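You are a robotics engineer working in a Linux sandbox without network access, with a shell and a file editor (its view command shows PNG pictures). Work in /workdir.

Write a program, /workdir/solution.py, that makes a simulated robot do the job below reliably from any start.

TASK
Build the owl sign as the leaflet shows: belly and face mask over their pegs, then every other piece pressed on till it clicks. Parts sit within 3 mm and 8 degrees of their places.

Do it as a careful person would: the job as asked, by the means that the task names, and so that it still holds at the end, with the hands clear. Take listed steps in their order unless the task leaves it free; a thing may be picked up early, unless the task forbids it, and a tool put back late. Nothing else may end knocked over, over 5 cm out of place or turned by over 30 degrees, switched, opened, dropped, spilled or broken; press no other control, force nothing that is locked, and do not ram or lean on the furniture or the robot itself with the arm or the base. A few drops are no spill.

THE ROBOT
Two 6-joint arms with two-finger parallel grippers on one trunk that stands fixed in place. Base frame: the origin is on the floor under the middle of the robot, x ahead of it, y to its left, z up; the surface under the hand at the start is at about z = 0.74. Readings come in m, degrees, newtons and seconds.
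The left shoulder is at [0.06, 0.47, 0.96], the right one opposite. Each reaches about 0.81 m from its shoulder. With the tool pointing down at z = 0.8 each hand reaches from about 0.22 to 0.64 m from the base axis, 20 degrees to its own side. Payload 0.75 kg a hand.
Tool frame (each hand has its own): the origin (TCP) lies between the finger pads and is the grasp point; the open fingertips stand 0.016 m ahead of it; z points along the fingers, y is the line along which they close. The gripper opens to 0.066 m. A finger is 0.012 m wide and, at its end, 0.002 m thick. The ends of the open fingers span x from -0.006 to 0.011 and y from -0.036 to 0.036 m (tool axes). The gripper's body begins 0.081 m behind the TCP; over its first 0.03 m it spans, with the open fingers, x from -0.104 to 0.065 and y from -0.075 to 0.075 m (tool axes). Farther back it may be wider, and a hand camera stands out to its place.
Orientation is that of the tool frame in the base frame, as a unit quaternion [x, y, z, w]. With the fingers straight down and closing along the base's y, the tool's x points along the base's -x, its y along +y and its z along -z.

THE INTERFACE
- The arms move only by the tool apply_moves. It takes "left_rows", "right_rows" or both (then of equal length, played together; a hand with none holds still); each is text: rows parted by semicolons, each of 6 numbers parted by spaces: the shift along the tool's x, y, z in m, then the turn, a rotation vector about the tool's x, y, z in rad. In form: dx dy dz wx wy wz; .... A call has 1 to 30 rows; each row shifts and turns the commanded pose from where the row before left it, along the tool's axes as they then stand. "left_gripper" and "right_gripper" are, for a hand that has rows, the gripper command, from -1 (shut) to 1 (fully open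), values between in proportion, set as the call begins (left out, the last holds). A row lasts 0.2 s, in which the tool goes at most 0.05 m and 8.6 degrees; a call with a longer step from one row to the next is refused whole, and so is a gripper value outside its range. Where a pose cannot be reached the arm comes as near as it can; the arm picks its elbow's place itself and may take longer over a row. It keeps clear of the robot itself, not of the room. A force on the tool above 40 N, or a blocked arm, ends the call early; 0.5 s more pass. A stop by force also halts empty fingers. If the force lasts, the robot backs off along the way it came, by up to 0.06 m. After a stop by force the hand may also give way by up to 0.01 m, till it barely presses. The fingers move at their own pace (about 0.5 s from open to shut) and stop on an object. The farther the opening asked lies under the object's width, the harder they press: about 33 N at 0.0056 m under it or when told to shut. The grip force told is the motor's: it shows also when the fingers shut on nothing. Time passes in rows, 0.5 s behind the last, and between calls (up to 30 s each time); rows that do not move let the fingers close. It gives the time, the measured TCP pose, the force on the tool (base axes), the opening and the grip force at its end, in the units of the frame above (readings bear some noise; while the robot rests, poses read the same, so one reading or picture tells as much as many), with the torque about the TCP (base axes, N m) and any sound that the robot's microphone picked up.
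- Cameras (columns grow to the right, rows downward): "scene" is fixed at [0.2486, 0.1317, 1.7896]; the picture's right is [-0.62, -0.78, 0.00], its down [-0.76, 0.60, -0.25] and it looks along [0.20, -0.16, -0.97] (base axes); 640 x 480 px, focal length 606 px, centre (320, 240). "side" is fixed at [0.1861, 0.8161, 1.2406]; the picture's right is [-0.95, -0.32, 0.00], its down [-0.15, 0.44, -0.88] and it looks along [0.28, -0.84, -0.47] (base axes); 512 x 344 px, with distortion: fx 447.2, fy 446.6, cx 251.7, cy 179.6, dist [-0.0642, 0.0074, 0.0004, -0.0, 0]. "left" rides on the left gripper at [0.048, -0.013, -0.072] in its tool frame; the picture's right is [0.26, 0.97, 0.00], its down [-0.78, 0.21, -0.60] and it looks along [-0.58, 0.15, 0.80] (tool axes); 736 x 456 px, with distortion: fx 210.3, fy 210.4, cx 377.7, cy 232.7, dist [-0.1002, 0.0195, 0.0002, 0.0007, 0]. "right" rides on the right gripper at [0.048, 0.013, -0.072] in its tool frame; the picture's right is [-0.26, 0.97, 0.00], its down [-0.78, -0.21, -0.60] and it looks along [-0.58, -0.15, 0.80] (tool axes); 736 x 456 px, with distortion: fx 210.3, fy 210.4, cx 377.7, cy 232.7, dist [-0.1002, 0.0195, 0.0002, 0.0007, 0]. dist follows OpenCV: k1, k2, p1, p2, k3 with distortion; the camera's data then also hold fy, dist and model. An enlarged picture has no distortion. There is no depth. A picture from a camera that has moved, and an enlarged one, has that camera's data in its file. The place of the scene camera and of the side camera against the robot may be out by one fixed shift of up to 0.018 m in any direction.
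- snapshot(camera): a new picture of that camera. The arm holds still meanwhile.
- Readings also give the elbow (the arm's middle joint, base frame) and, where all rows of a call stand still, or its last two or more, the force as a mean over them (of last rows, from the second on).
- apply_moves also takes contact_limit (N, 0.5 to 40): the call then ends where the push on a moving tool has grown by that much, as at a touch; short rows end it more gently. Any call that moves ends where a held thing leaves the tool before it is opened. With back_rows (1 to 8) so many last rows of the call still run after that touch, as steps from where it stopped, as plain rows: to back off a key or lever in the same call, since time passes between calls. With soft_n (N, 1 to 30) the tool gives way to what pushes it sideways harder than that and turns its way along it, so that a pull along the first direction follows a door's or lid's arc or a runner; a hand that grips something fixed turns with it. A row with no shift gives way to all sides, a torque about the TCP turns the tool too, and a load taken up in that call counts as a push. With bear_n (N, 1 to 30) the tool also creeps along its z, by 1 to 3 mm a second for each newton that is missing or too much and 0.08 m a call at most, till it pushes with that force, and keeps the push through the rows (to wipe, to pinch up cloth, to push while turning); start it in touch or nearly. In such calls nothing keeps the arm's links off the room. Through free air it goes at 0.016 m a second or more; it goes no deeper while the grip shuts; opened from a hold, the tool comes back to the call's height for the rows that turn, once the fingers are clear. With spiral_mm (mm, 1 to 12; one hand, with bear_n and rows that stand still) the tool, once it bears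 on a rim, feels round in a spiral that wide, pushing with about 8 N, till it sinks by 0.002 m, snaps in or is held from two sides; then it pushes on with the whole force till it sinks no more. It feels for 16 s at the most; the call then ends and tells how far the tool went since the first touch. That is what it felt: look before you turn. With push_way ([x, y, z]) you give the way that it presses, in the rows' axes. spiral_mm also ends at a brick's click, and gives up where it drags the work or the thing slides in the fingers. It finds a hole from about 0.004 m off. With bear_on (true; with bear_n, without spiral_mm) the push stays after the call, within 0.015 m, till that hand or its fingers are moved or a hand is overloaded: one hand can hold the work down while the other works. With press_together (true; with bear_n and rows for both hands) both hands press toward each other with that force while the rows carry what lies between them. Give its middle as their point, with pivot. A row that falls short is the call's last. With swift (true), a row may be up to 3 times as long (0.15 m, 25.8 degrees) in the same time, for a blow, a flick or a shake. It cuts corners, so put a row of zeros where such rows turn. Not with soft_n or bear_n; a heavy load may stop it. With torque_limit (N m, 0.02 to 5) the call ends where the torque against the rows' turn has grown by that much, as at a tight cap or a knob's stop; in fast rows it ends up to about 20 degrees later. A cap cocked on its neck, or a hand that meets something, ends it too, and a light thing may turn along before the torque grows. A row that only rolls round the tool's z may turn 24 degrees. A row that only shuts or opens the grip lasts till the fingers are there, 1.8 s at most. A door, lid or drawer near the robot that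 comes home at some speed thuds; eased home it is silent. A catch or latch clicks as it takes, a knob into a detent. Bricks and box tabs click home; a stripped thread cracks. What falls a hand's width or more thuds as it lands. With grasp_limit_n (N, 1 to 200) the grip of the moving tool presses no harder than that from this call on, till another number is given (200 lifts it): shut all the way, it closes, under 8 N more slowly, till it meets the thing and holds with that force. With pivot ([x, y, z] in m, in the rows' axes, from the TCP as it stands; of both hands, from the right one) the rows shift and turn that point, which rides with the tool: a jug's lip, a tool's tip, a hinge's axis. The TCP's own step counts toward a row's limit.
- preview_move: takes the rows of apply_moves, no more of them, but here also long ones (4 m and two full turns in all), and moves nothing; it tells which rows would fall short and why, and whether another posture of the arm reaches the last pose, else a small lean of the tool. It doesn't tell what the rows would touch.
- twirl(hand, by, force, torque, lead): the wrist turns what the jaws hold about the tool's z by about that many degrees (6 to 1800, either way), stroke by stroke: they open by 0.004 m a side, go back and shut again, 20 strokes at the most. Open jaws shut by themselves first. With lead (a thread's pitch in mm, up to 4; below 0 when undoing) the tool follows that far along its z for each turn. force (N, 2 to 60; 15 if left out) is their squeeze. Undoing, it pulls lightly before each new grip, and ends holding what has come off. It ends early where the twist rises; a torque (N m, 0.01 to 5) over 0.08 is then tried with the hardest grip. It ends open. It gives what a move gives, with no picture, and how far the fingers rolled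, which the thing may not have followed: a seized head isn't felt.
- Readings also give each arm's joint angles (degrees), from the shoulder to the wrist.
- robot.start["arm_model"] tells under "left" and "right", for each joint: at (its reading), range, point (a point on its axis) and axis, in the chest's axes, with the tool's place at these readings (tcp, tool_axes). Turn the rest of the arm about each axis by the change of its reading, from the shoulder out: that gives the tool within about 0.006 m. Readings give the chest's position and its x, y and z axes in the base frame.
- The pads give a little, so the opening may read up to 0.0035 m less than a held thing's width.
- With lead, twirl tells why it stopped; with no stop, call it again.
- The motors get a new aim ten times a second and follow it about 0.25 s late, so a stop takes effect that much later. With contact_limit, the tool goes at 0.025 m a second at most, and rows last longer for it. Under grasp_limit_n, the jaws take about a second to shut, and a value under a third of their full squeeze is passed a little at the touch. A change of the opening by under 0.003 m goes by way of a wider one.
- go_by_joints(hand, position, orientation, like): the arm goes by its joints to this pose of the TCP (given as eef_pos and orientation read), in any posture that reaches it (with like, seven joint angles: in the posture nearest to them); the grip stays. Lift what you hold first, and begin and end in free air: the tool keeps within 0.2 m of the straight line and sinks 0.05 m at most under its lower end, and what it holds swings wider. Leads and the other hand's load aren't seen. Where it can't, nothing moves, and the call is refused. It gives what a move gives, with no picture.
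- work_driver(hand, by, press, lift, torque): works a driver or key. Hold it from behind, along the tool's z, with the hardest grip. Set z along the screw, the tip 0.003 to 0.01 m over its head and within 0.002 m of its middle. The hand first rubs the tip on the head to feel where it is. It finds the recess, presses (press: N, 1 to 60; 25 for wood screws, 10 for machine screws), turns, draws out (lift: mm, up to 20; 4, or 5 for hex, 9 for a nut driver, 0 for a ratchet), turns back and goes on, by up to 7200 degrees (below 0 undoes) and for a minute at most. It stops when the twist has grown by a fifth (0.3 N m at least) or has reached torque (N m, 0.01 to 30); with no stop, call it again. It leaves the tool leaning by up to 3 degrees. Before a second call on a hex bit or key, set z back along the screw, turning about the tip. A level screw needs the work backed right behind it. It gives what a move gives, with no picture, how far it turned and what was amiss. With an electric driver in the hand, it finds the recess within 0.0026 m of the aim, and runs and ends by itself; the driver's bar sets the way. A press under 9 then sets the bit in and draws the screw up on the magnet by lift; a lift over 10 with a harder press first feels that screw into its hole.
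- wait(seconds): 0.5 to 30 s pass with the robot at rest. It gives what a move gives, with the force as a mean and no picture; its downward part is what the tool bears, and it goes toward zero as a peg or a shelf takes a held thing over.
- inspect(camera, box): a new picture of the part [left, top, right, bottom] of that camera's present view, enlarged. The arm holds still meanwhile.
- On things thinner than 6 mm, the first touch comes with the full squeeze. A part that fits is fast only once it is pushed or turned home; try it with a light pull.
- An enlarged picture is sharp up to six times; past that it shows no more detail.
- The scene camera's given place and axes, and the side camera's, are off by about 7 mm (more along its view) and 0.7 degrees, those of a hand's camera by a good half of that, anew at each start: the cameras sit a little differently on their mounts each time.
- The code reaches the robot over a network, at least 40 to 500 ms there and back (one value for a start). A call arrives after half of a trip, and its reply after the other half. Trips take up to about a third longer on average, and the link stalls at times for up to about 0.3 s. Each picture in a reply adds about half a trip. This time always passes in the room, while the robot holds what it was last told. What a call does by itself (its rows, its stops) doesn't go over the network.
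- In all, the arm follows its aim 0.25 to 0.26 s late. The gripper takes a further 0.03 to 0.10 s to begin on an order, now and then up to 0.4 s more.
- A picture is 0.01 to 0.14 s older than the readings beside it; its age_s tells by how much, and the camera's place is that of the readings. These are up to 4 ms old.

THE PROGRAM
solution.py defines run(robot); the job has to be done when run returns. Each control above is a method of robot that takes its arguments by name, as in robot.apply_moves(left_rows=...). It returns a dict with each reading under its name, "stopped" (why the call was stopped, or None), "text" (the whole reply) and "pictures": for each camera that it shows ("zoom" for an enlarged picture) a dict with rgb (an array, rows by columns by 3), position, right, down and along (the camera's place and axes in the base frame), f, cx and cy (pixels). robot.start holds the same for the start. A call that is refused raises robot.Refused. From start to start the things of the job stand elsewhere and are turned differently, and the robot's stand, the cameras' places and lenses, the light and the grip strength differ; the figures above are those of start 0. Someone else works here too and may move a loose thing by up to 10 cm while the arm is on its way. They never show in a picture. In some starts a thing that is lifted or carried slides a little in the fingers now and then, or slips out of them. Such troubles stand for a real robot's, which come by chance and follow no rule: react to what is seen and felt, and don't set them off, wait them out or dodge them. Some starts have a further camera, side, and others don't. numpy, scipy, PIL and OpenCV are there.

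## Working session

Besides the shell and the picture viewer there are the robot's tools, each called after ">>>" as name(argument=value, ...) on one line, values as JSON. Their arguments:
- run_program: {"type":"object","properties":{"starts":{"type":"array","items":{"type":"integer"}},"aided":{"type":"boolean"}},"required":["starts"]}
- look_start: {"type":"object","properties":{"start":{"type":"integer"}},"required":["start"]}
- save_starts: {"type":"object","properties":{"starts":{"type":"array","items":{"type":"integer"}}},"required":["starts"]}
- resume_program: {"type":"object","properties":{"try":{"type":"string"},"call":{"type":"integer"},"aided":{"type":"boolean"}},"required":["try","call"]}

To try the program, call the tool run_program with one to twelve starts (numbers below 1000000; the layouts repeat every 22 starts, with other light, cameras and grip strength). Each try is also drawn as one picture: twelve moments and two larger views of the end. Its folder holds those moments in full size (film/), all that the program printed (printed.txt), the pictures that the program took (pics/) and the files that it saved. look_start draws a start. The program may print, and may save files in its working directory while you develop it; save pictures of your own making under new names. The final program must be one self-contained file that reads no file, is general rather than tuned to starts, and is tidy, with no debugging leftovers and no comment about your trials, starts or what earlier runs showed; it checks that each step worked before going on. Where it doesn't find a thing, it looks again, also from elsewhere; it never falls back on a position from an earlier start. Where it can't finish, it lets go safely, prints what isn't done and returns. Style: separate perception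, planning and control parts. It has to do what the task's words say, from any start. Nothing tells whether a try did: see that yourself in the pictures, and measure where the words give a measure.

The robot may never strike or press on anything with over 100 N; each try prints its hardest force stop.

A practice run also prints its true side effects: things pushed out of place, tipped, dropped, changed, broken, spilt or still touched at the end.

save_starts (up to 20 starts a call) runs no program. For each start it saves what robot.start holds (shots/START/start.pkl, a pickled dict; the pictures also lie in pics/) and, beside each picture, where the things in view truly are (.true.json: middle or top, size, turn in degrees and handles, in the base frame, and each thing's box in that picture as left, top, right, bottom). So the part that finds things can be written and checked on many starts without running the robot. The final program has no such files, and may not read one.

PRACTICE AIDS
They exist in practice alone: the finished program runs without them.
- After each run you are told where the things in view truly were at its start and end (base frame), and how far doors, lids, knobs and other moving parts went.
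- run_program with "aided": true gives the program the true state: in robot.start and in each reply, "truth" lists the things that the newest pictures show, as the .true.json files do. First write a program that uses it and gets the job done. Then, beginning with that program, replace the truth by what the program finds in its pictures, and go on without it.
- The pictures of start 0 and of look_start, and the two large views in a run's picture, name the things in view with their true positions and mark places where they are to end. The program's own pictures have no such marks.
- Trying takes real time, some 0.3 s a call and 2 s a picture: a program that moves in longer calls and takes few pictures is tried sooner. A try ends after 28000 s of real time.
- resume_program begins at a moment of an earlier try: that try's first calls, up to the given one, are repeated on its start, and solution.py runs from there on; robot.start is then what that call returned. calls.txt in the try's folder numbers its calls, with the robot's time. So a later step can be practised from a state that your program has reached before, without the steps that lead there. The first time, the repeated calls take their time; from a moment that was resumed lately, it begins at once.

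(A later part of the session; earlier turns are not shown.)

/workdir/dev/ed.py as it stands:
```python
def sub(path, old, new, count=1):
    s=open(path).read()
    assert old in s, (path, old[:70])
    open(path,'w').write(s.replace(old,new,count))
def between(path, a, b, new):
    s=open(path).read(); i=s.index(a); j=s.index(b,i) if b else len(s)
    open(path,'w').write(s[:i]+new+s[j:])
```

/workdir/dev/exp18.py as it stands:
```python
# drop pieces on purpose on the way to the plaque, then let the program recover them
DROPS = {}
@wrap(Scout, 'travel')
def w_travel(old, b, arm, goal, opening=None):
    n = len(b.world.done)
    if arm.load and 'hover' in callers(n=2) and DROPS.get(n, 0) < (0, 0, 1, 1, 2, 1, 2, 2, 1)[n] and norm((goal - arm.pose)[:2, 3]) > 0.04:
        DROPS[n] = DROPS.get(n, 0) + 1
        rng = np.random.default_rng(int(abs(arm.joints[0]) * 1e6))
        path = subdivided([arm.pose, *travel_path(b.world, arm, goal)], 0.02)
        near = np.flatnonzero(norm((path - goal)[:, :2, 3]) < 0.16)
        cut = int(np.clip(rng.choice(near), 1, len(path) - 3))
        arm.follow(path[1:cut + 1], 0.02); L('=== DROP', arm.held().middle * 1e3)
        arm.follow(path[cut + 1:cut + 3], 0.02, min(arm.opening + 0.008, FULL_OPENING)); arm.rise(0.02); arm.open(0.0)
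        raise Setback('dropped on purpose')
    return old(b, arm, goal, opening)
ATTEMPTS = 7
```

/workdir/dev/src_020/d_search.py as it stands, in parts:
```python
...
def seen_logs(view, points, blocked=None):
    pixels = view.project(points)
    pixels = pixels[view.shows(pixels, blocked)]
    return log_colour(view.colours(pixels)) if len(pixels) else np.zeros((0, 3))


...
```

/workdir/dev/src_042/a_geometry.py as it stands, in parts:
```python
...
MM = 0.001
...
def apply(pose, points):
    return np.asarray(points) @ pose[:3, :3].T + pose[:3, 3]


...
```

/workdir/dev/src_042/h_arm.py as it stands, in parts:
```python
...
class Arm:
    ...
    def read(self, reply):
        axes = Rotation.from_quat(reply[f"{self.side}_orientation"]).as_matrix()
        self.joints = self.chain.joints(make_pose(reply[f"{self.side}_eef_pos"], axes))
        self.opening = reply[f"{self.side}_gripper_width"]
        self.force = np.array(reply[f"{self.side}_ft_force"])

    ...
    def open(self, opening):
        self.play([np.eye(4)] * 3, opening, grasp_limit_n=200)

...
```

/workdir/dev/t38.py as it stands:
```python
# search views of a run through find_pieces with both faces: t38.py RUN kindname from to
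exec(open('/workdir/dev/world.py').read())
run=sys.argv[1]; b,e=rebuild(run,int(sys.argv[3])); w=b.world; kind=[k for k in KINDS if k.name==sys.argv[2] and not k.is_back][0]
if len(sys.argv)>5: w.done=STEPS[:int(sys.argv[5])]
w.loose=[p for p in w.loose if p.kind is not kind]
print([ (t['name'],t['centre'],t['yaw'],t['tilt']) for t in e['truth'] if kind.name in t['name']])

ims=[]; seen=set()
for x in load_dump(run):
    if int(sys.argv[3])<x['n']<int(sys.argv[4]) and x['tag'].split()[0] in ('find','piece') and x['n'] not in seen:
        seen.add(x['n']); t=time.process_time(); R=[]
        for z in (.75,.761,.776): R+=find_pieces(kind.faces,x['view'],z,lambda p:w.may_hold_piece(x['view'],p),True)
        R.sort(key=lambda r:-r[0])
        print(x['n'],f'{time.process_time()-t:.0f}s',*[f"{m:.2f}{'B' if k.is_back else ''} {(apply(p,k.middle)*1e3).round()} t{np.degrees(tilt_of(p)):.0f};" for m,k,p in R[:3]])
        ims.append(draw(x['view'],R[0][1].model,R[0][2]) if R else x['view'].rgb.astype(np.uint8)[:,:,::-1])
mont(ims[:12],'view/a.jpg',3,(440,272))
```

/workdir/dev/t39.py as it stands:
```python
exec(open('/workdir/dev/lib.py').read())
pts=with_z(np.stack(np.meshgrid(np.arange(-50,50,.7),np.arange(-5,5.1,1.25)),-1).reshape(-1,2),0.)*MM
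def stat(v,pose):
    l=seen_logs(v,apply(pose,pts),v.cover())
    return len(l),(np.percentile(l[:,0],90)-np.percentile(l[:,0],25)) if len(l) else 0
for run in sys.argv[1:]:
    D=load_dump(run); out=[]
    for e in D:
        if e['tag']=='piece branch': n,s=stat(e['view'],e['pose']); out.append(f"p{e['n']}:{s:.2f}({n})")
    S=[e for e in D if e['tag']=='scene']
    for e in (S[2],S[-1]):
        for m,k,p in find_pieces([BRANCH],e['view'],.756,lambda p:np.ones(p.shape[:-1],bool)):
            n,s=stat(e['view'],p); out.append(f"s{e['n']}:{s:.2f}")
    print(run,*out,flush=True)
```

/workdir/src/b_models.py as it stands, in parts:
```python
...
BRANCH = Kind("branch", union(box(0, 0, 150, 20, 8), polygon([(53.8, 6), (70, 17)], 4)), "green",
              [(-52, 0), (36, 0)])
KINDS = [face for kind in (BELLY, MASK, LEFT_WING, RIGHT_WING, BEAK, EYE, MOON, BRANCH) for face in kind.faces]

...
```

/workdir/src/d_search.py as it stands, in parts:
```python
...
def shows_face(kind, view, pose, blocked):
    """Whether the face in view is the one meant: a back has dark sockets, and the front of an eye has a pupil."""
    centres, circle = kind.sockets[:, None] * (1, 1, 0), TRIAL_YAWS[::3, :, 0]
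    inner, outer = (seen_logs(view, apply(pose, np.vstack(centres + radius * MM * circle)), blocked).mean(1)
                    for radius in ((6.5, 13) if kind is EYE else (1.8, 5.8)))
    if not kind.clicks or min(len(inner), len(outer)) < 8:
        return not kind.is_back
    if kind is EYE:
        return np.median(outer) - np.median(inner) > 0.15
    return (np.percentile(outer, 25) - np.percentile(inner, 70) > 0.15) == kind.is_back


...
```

View /workdir/view/a.jpg

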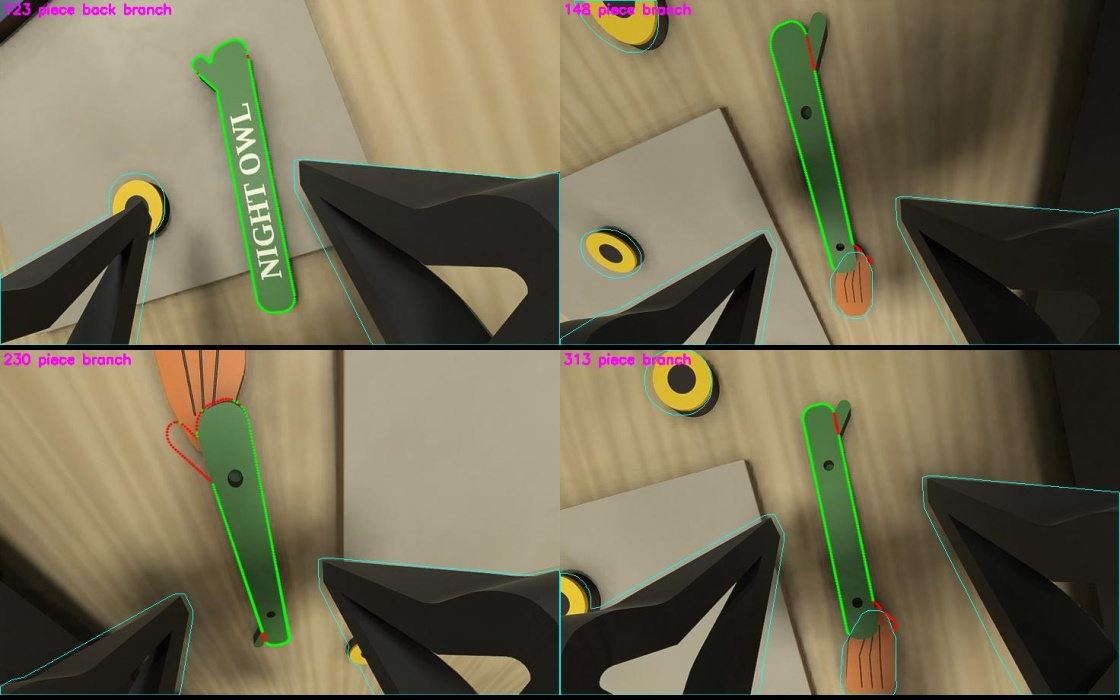

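```bash
cd /workdir && python3 - <<'E'
exec(open('dev/ed.py').read())
sub('dev/t39.py',"np.arange(-50,50,.7),np.arange(-5,5.1,1.25)","np.arange(-50,50,2.),np.arange(-4,4.1,2)")
sub('dev/t39.py',"(np.percentile(l[:,0],90)-np.percentile(l[:,0],25))","np.percentile(np.abs(np.diff(l[:,0])),70)")
E
python3 dev/t39.py 045_start1108 $(ls runs | grep -E "^042") $(ls runs | grep -E "^039" | head -6)
```

```text
045_start1108 p148:0.04(250) p230:0.03(250) p231:0.03(250) p313:0.03(250) s47:0.39 s311:0.02
042_start1103 s56:0.42 s604:0.43
042_start1106 p471:0.77(250) s68:0.72 s469:0.73
042_start1108 p381:0.78(250) p382:0.67(250) s47:0.39 s379:0.38
042_start1110 p394:0.76(250) s56:0.35 s392:0.36
042_start1111 p506:0.60(250) s57:0.33 s503:0.32
042_start1113 p365:0.57(250) p386:0.75(250) s49:0.54 s362:0.52
042_start1114 p583:0.71(250) p604:0.64(250) s67:0.52 s580:0.54
042_start1115 p568:0.65(250) s68:0.54 s565:0.53
042_start1116 p414:0.65(250) s55:0.39 s411:0.38
042_start1117 p391:0.67(250) p392:0.53(250) p415:0.67(250) s48:0.38 s389:0.39
042_start1120 p387:0.68(250) p388:0.61(250) s58:0.49 s385:0.48
042_start1121 p397:0.57(250) p418:0.55(250) s47:0.41 s415:0.39
039_start1100 p390:0.56(250) p417:0.55(250) s75:0.44 s387:0.45
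039_start1101 p428:0.76(250) s57:0.46 s426:0.47
039_start1102 p418:0.59(250) p438:0.64(250) s55:0.45 s415:0.42
039_start1103 s56:0.42 s533:0.42
039_start1104 p509:0.62(250) p511:0.69(250) s48:0.49 s507:0.48
039_start1105 p617:0.52(250) s56:0.47 s614:0.48
```

```bash
cd /workdir && python3 - <<'E'
exec(open('dev/ed.py').read())
p='src/d_search.py'
sub(p,'''    """Whether the face in view is the one meant: a back has dark sockets, and the front of an eye has a pupil."""
''','''    """Whether the face in view is the one meant: backs have dark sockets, an eye has a pupil and the branch letters."""
    if kind.front is BRANCH:
        strip = seen_logs(view, apply(pose, LETTERING), blocked)[:, 0]
        if len(strip) > 60:
            return (np.percentile(np.abs(np.diff(strip)), 70) < 0.12) == kind.is_back
''')
sub('src/b_models.py','''KINDS = [face''','''LETTERING = np.array([(x, y, 0) for y in range(-4, 5, 2) for x in range(-50, 50, 2)]) * MM
KINDS = [face''')
E
awk 'length>120' src/*.py; python3 dev/t38.py 045_start1108 branch 146 314 1 | cut -c1-200; cp -r src dev/src_046; dev/build.sh dev/debug.py dev/exp18.py
```

```text
[('owl branch', [0.304, -0.259, 0.751], -93.0, 176)]
148 5s 0.92B [ 300. -268.  755.] t4; 0.92B [ 300. -268.  755.] t4; 0.92B [ 300. -268.  755.] t4;
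230 7s 0.87B [ 299. -270.  755.] t4; 0.69B [ 301. -265.  755.] t4;
231 7s 0.88B [ 299. -270.  755.] t4; 0.71B [ 299. -269.  755.] t4;
313 5s 0.89B [ 299. -268.  755.] t5; 0.89B [ 299. -268.  755.] t5; 0.88B [ 299. -268.  755.] t5;
2367 solution.py
```

>>> run_program(starts=[1103,1106,1110,1114], aided=true)

```text
start 1103: the program ran to its end; ended at 2011 s after 962 calls; force stops 0; side effects: none; picture: runs/046_start1103/film.png
truly, at the start (base frame, m): owl plaque middle [0.527, -0.024, 0.764], turned -89.0 degrees; owl belly middle [0.356, 0.193, 0.754], turned 16.0 degrees; owl face mask middle [0.463, 0.221, 0.754], turned 178.0 degrees; owl branch middle [0.627, -0.235, 0.754], turned 51.0 degrees; owl right wing middle [0.327, -0.202, 0.75], turned 70.0 degrees; owl left wing middle [0.459, 0.366, 0.754], turned -24.0 degrees; owl beak middle [0.3, -0.022, 0.745], turned -143.0 degrees; owl eye middle [0.425, -0.299, 0.754], turned -124.0 degrees; owl eye middle [0.355, -0.278, 0.753], turned -120.0 degrees; owl moon middle [0.697, 0.23, 0.745], turned -12.0 degrees; beige work board middle [0.493, 0.025, 0.744], turned -90.0 degrees
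truly, at the end (base frame, m): owl plaque middle [0.533, -0.018, 0.764], turned -90.0 degrees; owl belly middle [0.496, -0.018, 0.767], turned -90.0 degrees; owl face mask middle [0.572, -0.018, 0.767], turned -90.0 degrees; owl branch middle [0.449, -0.018, 0.767], turned -90.0 degrees; owl right wing middle [0.505, -0.054, 0.777], turned -90.0 degrees; owl left wing middle [0.506, 0.018, 0.777], turned -91.0 degrees; owl beak middle [0.554, -0.018, 0.777], turned -89.0 degrees; owl eye middle [0.579, 0.011, 0.777], turned 53.0 degrees; owl eye middle [0.579, -0.047, 0.777], turned -111.0 degrees; owl moon middle [0.611, -0.104, 0.764], turned -95.0 degrees
Setback: dropped on purpose.
Setback: dropped on purpose.
Setback: dropped on purpose.
Setback: dropped on purpose.
Setback: dropped on purpose.
Setback: dropped on purpose.
Setback: dropped on purpose.
Setback: dropped on purpose.
Setback: the moon is not where it was.
Setback: dropped on purpose.
The owl sign is built.

start 1106: the program ran to its end; ended at 2381 s after 1304 calls; force stops 0; side effects: none; picture: runs/046_start1106/film.png
truly, at the start (base frame, m): owl plaque middle [0.462, -0.068, 0.764], turned -91.0 degrees; owl belly middle [0.412, 0.121, 0.754], turned -134.0 degrees; owl face mask middle [0.556, 0.182, 0.754], turned 90.0 degrees; owl branch middle [0.471, -0.411, 0.754], turned -1.0 degrees; owl right wing middle [0.481, -0.226, 0.754], turned 83.0 degrees; owl left wing middle [0.317, 0.112, 0.75], turned -144.0 degrees; owl beak middle [0.642, -0.31, 0.745], turned -135.0 degrees; owl eye middle [0.494, -0.34, 0.754], turned -31.0 degrees; owl eye middle [0.604, -0.165, 0.753], turned 86.0 degrees; owl moon middle [0.661, 0.094, 0.745], turned 145.0 degrees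; beige work board middle [0.467, -0.068, 0.744], turned -91.0 degrees
truly, at the end (base frame, m): owl plaque middle [0.464, -0.066, 0.764], turned -91.0 degrees; owl belly middle [0.428, -0.066, 0.767], turned -90.0 degrees; owl face mask middle [0.503, -0.067, 0.767], turned -91.0 degrees; owl branch middle [0.472, -0.411, 0.753], turned -1.0 degrees; owl right wing middle [0.436, -0.102, 0.777], turned -90.0 degrees; owl left wing middle [0.437, -0.03, 0.777], turned -91.0 degrees; owl beak middle [0.485, -0.067, 0.777], turned -90.0 degrees; owl eye middle [0.51, -0.096, 0.777], turned -148.0 degrees; owl eye middle [0.51, -0.038, 0.777], turned 146.0 degrees; owl moon middle [0.544, -0.263, 0.754], turned 166.0 degrees
Setback: the belly cannot be put on as it is held.
Setback: the left arm did not get through: stopped in row 8 (left hand): the held thing left the tool; the commanded pose is now the measured one.
Setback: dropped on purpose.
Setback: dropped on purpose.
Setback: dropped on purpose.
Setback: dropped on purpose.
Setback: dropped on purpose.
Setback: dropped on purpose.
Setback: dropped on purpose.
Setback: dropped on purpose.
Setback: dropped on purpose.
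Setback: the moon does not go over its pegs.
Setback: the moon does not go over its pegs.
Setback: the moon does not go over its pegs.
Setback: the moon does not go over its pegs.
Setback: the moon does not go over its pegs.
Not done: moon, branch.

start 1110: the program ran to its end; ended at 5899 s after 1629 calls; force stops 0; side effects: none; picture: runs/046_start1110/film.png
truly, at the start (base frame, m): owl plaque middle [0.368, 0.075, 0.764], turned 6.0 degrees; owl belly middle [0.597, 0.402, 0.745], turned -60.0 degrees; owl face mask middle [0.574, 0.241, 0.754], turned 77.0 degrees; owl branch middle [0.527, -0.259, 0.754], turned 27.0 degrees; owl right wing middle [0.664, -0.133, 0.745], turned -10.0 degrees; owl left wing middle [0.604, 0.056, 0.754], turned -120.0 degrees; owl beak middle [0.297, -0.26, 0.745], turned 176.0 degrees; owl eye middle [0.374, -0.137, 0.754], turned -78.0 degrees; owl eye middle [0.377, -0.198, 0.754], turned -154.0 degrees; owl moon middle [0.666, 0.139, 0.745], turned 13.0 degrees; beige work board middle [0.493, 0.025, 0.744], turned -90.0 degrees
truly, at the end (base frame, m): owl plaque middle [0.37, 0.07, 0.764], turned 5.0 degrees; owl belly middle [0.373, 0.035, 0.767], turned 5.0 degrees; owl face mask middle [0.366, 0.109, 0.767], turned 5.0 degrees; owl branch middle [0.378, -0.013, 0.767], turned 5.0 degrees; owl right wing middle [0.409, 0.046, 0.777], turned 5.0 degrees; owl left wing middle [0.337, 0.04, 0.777], turned 5.0 degrees; owl beak middle [0.368, 0.092, 0.777], turned 4.0 degrees; owl eye middle [0.337, 0.113, 0.777], turned 167.0 degrees; owl eye middle [0.395, 0.119, 0.777], turned 5.0 degrees; owl moon middle [0.448, 0.156, 0.764], turned 3.0 degrees
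Setback: dropped on purpose.
Setback: dropped on purpose.
Setback: dropped on purpose.
Setback: dropped on purpose.
Setback: the beak is not where it was.
Setback: the beak is not where it was.
Setback: the beak is nowhere to be seen.
Setback: the beak is nowhere to be seen.
Setback: dropped on purpose.
Setback: dropped on purpose.
Setback: dropped on purpose.
Setback: dropped on purpose.
Setback: dropped on purpose.
Setback: dropped on purpose.
The owl sign is built.

start 1114: the program ran to its end; ended at 1333 s after 549 calls; force stops 0; side effects: none; picture: runs/046_start1114/film.png
truly, at the start (base frame, m): owl plaque middle [0.488, 0.025, 0.764], turned -90.0 degrees; owl belly middle [0.5, 0.411, 0.745], turned 20.0 degrees; owl face mask middle [0.581, 0.289, 0.754], turned 77.0 degrees; owl branch middle [0.539, -0.21, 0.754], turned 28.0 degrees; owl right wing middle [0.298, -0.025, 0.745], turned -180.0 degrees; owl left wing middle [0.395, 0.255, 0.754], turned -64.0 degrees; owl beak middle [0.449, -0.358, 0.745], turned -85.0 degrees; owl eye middle [0.682, -0.18, 0.745], turned 7.0 degrees; owl eye middle [0.378, -0.29, 0.754], turned -40.0 degrees; owl moon middle [0.637, 0.138, 0.751], turned 58.0 degrees; beige work board middle [0.493, 0.025, 0.744], turned -90.0 degrees
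truly, at the end (base frame, m): owl plaque middle [0.48, 0.03, 0.764], turned -91.0 degrees; owl belly middle [0.445, 0.03, 0.767], turned -91.0 degrees; owl face mask middle [0.52, 0.03, 0.767], turned -90.0 degrees; owl branch middle [0.539, -0.21, 0.754], turned 28.0 degrees; owl right wing middle [0.453, -0.006, 0.777], turned -90.0 degrees; owl left wing middle [0.454, 0.066, 0.777], turned -91.0 degrees; owl beak middle [0.33, 0.034, 0.745], turned -113.0 degrees; owl eye middle [0.682, -0.18, 0.745], turned 7.0 degrees; owl eye middle [0.378, -0.29, 0.754], turned -40.0 degrees; owl moon middle [0.637, 0.138, 0.751], turned 58.0 degrees
Setback: dropped on purpose.
Setback: dropped on purpose.
Setback: the right wing is not where it was.
Setback: dropped on purpose.
Setback: no grasp of the beak is within reach.
Setback: no grasp of the beak is within reach.
Setback: no grasp of the beak is within reach.
Setback: no grasp of the beak is within reach.
Setback: no grasp of the beak is within reach.
Setback: no grasp of the beak is within reach.
Not done: beak, eye, eye, moon, branch.
```

```bash
cd /workdir; awk '/=== STEP belly/{f=1} /=== DONE belly/{f=0} f' runs/046_start1106/out.txt | grep -E "===|odd|TEXT|piece|load|pick|rest|nudge|plaque see|close" | cut -c1-170 | head -30; echo; awk '/=== STEP moon/{f=1} f' runs/046_start1106/out.txt | grep -E "===|odd|patches|find|piece|load|pick|rest|nudge|lower put" | cut -c1-170 | head -60
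```

```text
  59  113.5 === STEP belly
  68  113.5 odd branch [ 471. -411.  754.] t39;
  68  113.5 pick belly cost 6.4 left q [ -41.   34.  104.  -25.   23. -130.] tip [ 0.8  1.8 -4.4] lean -24 w 54.6 0.2s
  71  135.4 piece belly see_piece<size_up<prepare merit -0.29 moved [0. 0. 0. 0. 0. 0.] at [431.7 142.2 759.5] tilt 1.3 0.2s
  72  135.4 find see_piece<size_up<prepare belly 1.28 [498.2 180.  759. ] t0 n[-0. -0.  1.]
  72  135.4 piece belly see_piece<size_up<prepare merit 1.28 moved [ 0.  0. -0. -0. -0. -0.] at [498.2 180.  759. ] tilt 0.4 0.1s
  72  135.4 pick belly cost 5.5 left q [ -31.   37.  102.  -42.   22. -110.] tip [ 0.6  2.2 -4. ] lean -30 w 53.2 0.3s
  74  140.9 piece belly see_piece<size_up<prepare merit 1.27 moved [ 0.3 -1.4  1.  -0.6  0.4 -0.3] at [498.5 178.6 760. ] tilt 0.4 0.1s
  74  140.9 pick belly cost 5.2 left q [ -31.   37.  101.  -43.   23. -108.] tip [ 0.6  2.2 -4. ] lean -30 w 53.2 0.3s
  85  157.7  close l moved [ 1.4 -1.4  0.6 -0.  -0.3 -0. ] F [-2.7 -0.1  1.5] w 51.7
  87  160.1 load belly sup 1.00 n 194 e 0.09 moved [ 1.5 -2.1  0.5  0.1 -0.4 -2.4] tilt 0.1 tip [-0.3 -0.5 -4.6] 0.0s
  94  175.7 pick belly cost 3.3 right q [65. 56. 57. -0. 76.  5.] tip [-0.   0.9 -5.6] lean -10 w 52.0 0.2s
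  98  191.1 piece belly see_piece<size_up<prepare merit 1.25 moved [-1.3 -1.4  0.1  0.3 -0.2 -4.3] at [298.4  18.1 750.4] tilt 0.0 0.1s
  98  191.1 pick belly cost 3.1 right q [65. 55. 59.  0. 74.  9.] tip [-0.   0.9 -5.6] lean -10 w 52.0 0.1s
 105  203.3  close r moved [ 0.5  1.5 -0.4  0.3 -0.1  0.1] F [-1.1 -2.5  0.4] w 50.9
 107  205.8 load belly sup 0.94 n 179 e 0.08 moved [-1.1  0.4  0.3  0.1  0.1  0.1] tilt 0.9 tip [-0.5  1.2 -6.5] 0.0s
 110  214.1 load belly sup 1.00 n 189 e 0.08 moved [ 0.  -0.   0.1  0.  -0.   0. ] tilt 1.4 tip [-0.6  1.2 -6.6] 0.0s
 111  214.1 plaque see_plaque<hover<put_on sup 0.99 n 354 e 0.16 moved [-0.   0.3  0.  -0.   0.  -0. ] 0.1s
 119  225.9 === SETBACK belly the belly cannot be put on as it is held
 122  236.5   TEXT ['stopped in row 30 (right hand): the held thing left the tool; the commanded pose is now the measured one'] stopped in row 30 (right hand): the held t
 124  240.5 === STEP belly
 135  248.8 odd branch [ 471. -411.  754.] t39;
 135  248.8 pick belly cost 3.8 right q [64. 56. 57. -1. 74. -1.] tip [-0.   0.9 -5.6] lean -9 w 52.0 0.2s
 138  264.7 piece belly see_piece<size_up<prepare merit 1.25 moved [-0.4  0.9 -0.1 -0.9 -0.1 -0. ] at [312.4  18.4 750.3] tilt 0.0 0.1s
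 138  264.7 pick belly cost 4.0 right q [65. 57. 56. -1. 76. -0.] tip [-0.   0.9 -5.6] lean -10 w 52.0 0.2s
 146  277.9  close r moved [-0.4  1.4 -1.8  0.2 -0.2 -0.2] F [-1.3 -2.   1.6] w 51.0
 148  280.2 load belly sup 0.95 n 181 e 0.07 moved [-1.8  0.5  0.2 -0.   0.  -0.1] tilt 1.1 tip [-0.5  1.3 -8.4] 0.0s
 155  296.7 pick belly cost 3.2 right q [32. 44. 85.  8. 78. 14.] tip [ 0.6  2.2 -4. ] lean -30 w 53.2 0.3s
 157  299.8 piece belly see_piece<size_up<prepare merit 1.18 moved [ 0.6  0.4 -0.9 -0.2 -0.2  0. ] at [ 390.4 -219.5  758.6] tilt 0.4 0.1s
 157  299.8 pick belly cost 3.2 right q [33. 45. 85.  8. 78. 15.] tip [ 0.6  2.2 -4. ] lean -30 w 53.2 0.1s

 779 1509.1 === STEP moon
 790 1518.7 odd branch [ 471. -411.  753.] t38;
 790 1518.7 pick moon cost 12.2 left q [-30.  68.  43. -14.  32.  23.] tip [-2.3  0.4 -4.8] lean 40 w 40.0 0.4s
 793 1534.7 piece moon see_piece<size_up<prepare merit 0.94 moved [ 2.9 -3.3  2.1  0.  -0.6 -0.4] at [685.1 110.4 752.3] tilt 0.4 0.1s
 793 1534.7 pick moon cost 13.1 left q [-32.  68.  43.  -2.  30.   6.] tip [-2.3  0.1 -4.8] lean 40 w 40.0 0.4s
 802 1549.5 load moon sup 0.82 n 75 e 0.11 moved [ 0.8  1.9  0.3  0.2 -0.4 -0.3] tilt 0.3 tip [-2.4  0.3 -5.7] 1.1s
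 809 1567.7 pick moon cost 0.5 right q [ 62.  46.  79.  11.  51. -76.] tip [ 5.5 -1.  -7.1] lean 10 w 29.0 0.1s
 814 1586.8 piece moon see_piece<size_up<prepare merit 0.95 moved [-1.8 -3.1  0.   0.1  0.2  0.2] at [293.6  13.4 749.9] tilt 0.5 0.1s
 814 1586.8 pick moon cost 0.5 right q [ 62.  45.  80.  11.  50. -76.] tip [ 5.5 -1.  -7.1] lean 10 w 29.0 0.1s
 824 1602.3 load moon sup 1.00 n 94 e 0.07 moved [ 0.3 -4.9  0.8  0.2  0.8  6.5] tilt 1.5 tip [ 8.3  1.2 -8.9] 0.0s
 825 1608.6 === DROP [491.1 -82.  815.7]
 828 1613.6 === SETBACK moon dropped on purpose
 831 1618.7 === STEP moon
 841 1625.7 odd branch [ 471. -411.  753.] t38;
 841 1625.7 pick moon cost 0.2 right q [  44.   41.   78.   -6.   47. -155.] tip [ 5.5 -1.  -7.1] lean -12 w 29.0 0.1s
 844 1648.9 piece moon see_piece<size_up<prepare merit 0.88 moved [-0.2  0.6 -0.9 -1.8  1.9 -0.2] at [489.5 -76.7 791.8] tilt 0.1 0.1s
 844 1648.9 pick moon cost 0.2 right q [  44.   43.   75.   -6.   52. -156.] tip [ 5.5 -1.  -7.1] lean -10 w 29.0 0.1s
 855 1665.0 load moon sup 0.96 n 110 e 0.09 moved [ 0.5 -0.8  0.5  0.3 -0.7  4.3] tilt 0.3 tip [ 4.7 -2.3 -9.3] 0.0s
 856 1667.9 === DROP [ 526.5 -107.3  817.1]
 859 1673.0 === SETBACK moon dropped on purpose
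 862 1678.0 === STEP moon
 873 1689.6 odd branch [ 471. -411.  753.] t38; moon [ 536. -261.  754.] t180;
 873 1689.6 pick moon cost 0.2 right q [ 28.  48.  73. -11.  61. -86.] tip [ 5.5 -1.  -7.1] lean -9 w 29.0 0.1s
 876 1704.0 piece moon see_piece<size_up<prepare merit 0.81 moved [-0.   0.2 -1.5  1.  -1.3 -0.1] at [ 556.6 -239.7  758.1] tilt 1.7 0.5s
 876 1704.0 pick moon cost 0.2 right q [ 28.  47.  75. -11.  59. -86.] tip [ 5.5 -1.  -7.1] lean -9 w 29.0 0.1s
 885 1719.0 load moon sup 0.91 n 94 e 0.25 moved [ 0.3 -1.7  0.  -0.5 -0.  -2.4] tilt 2.0 tip [ 5.  -2.6 -8.7] 1.0s
 887 1723.7 load moon sup 0.93 n 100 e 0.21 moved [ 0.  -0.   0.  -0.1  0.1  0. ] tilt 0.1 tip [ 5.  -2.6 -8.8] 0.0s
 896 1734.8 lower put_on left 4.4
 900 1739.9 load moon sup 0.92 n 98 e 0.21 moved [ 0.   0.1 -0.1 -0.9 -0.4 -0.8] tilt 1.0 tip [ 5.  -2.6 -8.8] 1.0s
 910 1753.5 lower put_on left 3.8
 914 1758.5 load moon sup 0.87 n 97 e 0.15 moved [ 0.2  0.2  0.3 -2.  -4.6 -4.1] tilt 5.0 tip [ 5.2 -3.2 -9. ] 1.1s
 922 1769.4 lower put_on left 4.9
 926 1774.5 load moon sup 0.89 n 96 e 0.19 moved [-0.1  0.1 -0.2 -0.2 -0.1  0.1] tilt 0.3 tip [ 5.2 -3.2 -8.8] 1.2s
 933 1784.9 lower put_on left 4.0
 935 1788.0 === SETBACK moon the moon does not go over its pegs
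 949 1813.7 === STEP moon
 960 1822.8 odd branch [ 471. -411.  753.] t37; moon [ 540. -261.  754.] t180;
 960 1822.8 pick moon cost 0.2 right q [ 28.  49.  71. -12.  63.  96.] tip [ 5.5 -1.  -7.1] lean 9 w 29.0 0.1s
 962 1834.7 piece moon see_piece<size_up<prepare merit 0.71 moved [ 0.3 -1.2 -2.2  1.1 -2.9 -2.6] at [ 561.  -241.1  757.3] tilt 0.5 1.0s
 963 1834.7 find see_piece<size_up<prepare moon 0.73 [ 556.  -243.4  757. ] t0 n[-0. -0.  1.]
 963 1834.7 piece moon see_piece<size_up<prepare merit 0.74 moved [ 0.  -0.2 -0.4 -0.6 -0.2  0.5] at [ 561.  -241.4  756.6] tilt 0.7 0.6s
 963 1834.7 pick moon cost 0.3 right q [ 28.  47.  75. -14.  58. 100.] tip [ 5.5 -1.  -7. ] lean 11 w 29.0 0.1s
 972 1851.2 load moon sup 0.90 n 88 e 0.25 moved [  0.7  -1.7   1.5   1.4   0.6 -10. ] tilt 0.9 tip [ 6.4 -2.2 -8.7] 1.0s
 974 1856.4 load moon sup 0.89 n 87 e 0.26 moved [-0.1  0.   0.1  0.1 -0.1 -0.2] tilt 0.7 tip [ 6.5 -2.1 -8.8] 0.9s
 985 1870.6 lower put_on left 3.8
 989 1875.7 load moon sup 0.89 n 87 e 0.26 moved [ 0.   0.   0.  -0.5 -0.1 -0.1] tilt 0.4 tip [ 6.5 -2.1 -8.8] 1.1s
 999 1889.0 lower put_on left 3.8
1003 1894.1 load moon sup 0.88 n 87 e 0.26 moved [-0.1  0.1  0.1 -0.2 -0.3 -0.5] tilt 0.8 tip [ 6.6 -2.  -9. ] 1.2s
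1012 1906.4 lower put_on left 4.7
1016 1911.5 load moon sup 0.89 n 88 e 0.20 moved [ 0.   0.  -0.  -0.2 -0.2 -0.1] tilt 0.9 tip [ 6.6 -2.1 -9. ] 1.4s
1024 1922.8 lower put_on left 4.5
1026 1926.1 === SETBACK moon the moon does not go over its pegs
1038 1948.9 === STEP moon
1048 1955.9 odd branch [ 471. -411.  753.] t37; moon [ 542. -262.  754.] t180;
1048 1955.9 pick moon cost 0.4 right q [24. 44. 80. -1. 48.  6.] tip [-0.8  0.3 -7.1] lean 7 w 40.0 0.1s
1051 1968.7 piece moon see_piece<size_up<prepare merit 0.79 moved [-0.  -0.1 -1.  -0.9  1.3 -0.3] at [ 562.5 -241.8  758.7] tilt 4.9 0.8s
1051 1968.7 pick moon cost 0.4 right q [24. 45. 78. -1. 51.  7.] tip [-0.8  0.3 -7.1] lean 5 w 40.0 0.1s
1061 1984.8 load moon sup 0.84 n 91 e 0.17 moved [ 0.8 -0.6 -0.6 -1.5 -1.6  0.3] tilt 4.8 tip [ 1.6 -0.7 -9.6] 1.0s
1063 1990.0 load moon sup 0.85 n 91 e 0.18 moved [ 0.1  0.1 -0.1  0.2 -0.1 -0.2] tilt 1.0 tip [ 1.7 -0.8 -9.5] 1.1s
1071 2001.3 lower put_on left 4.3
```

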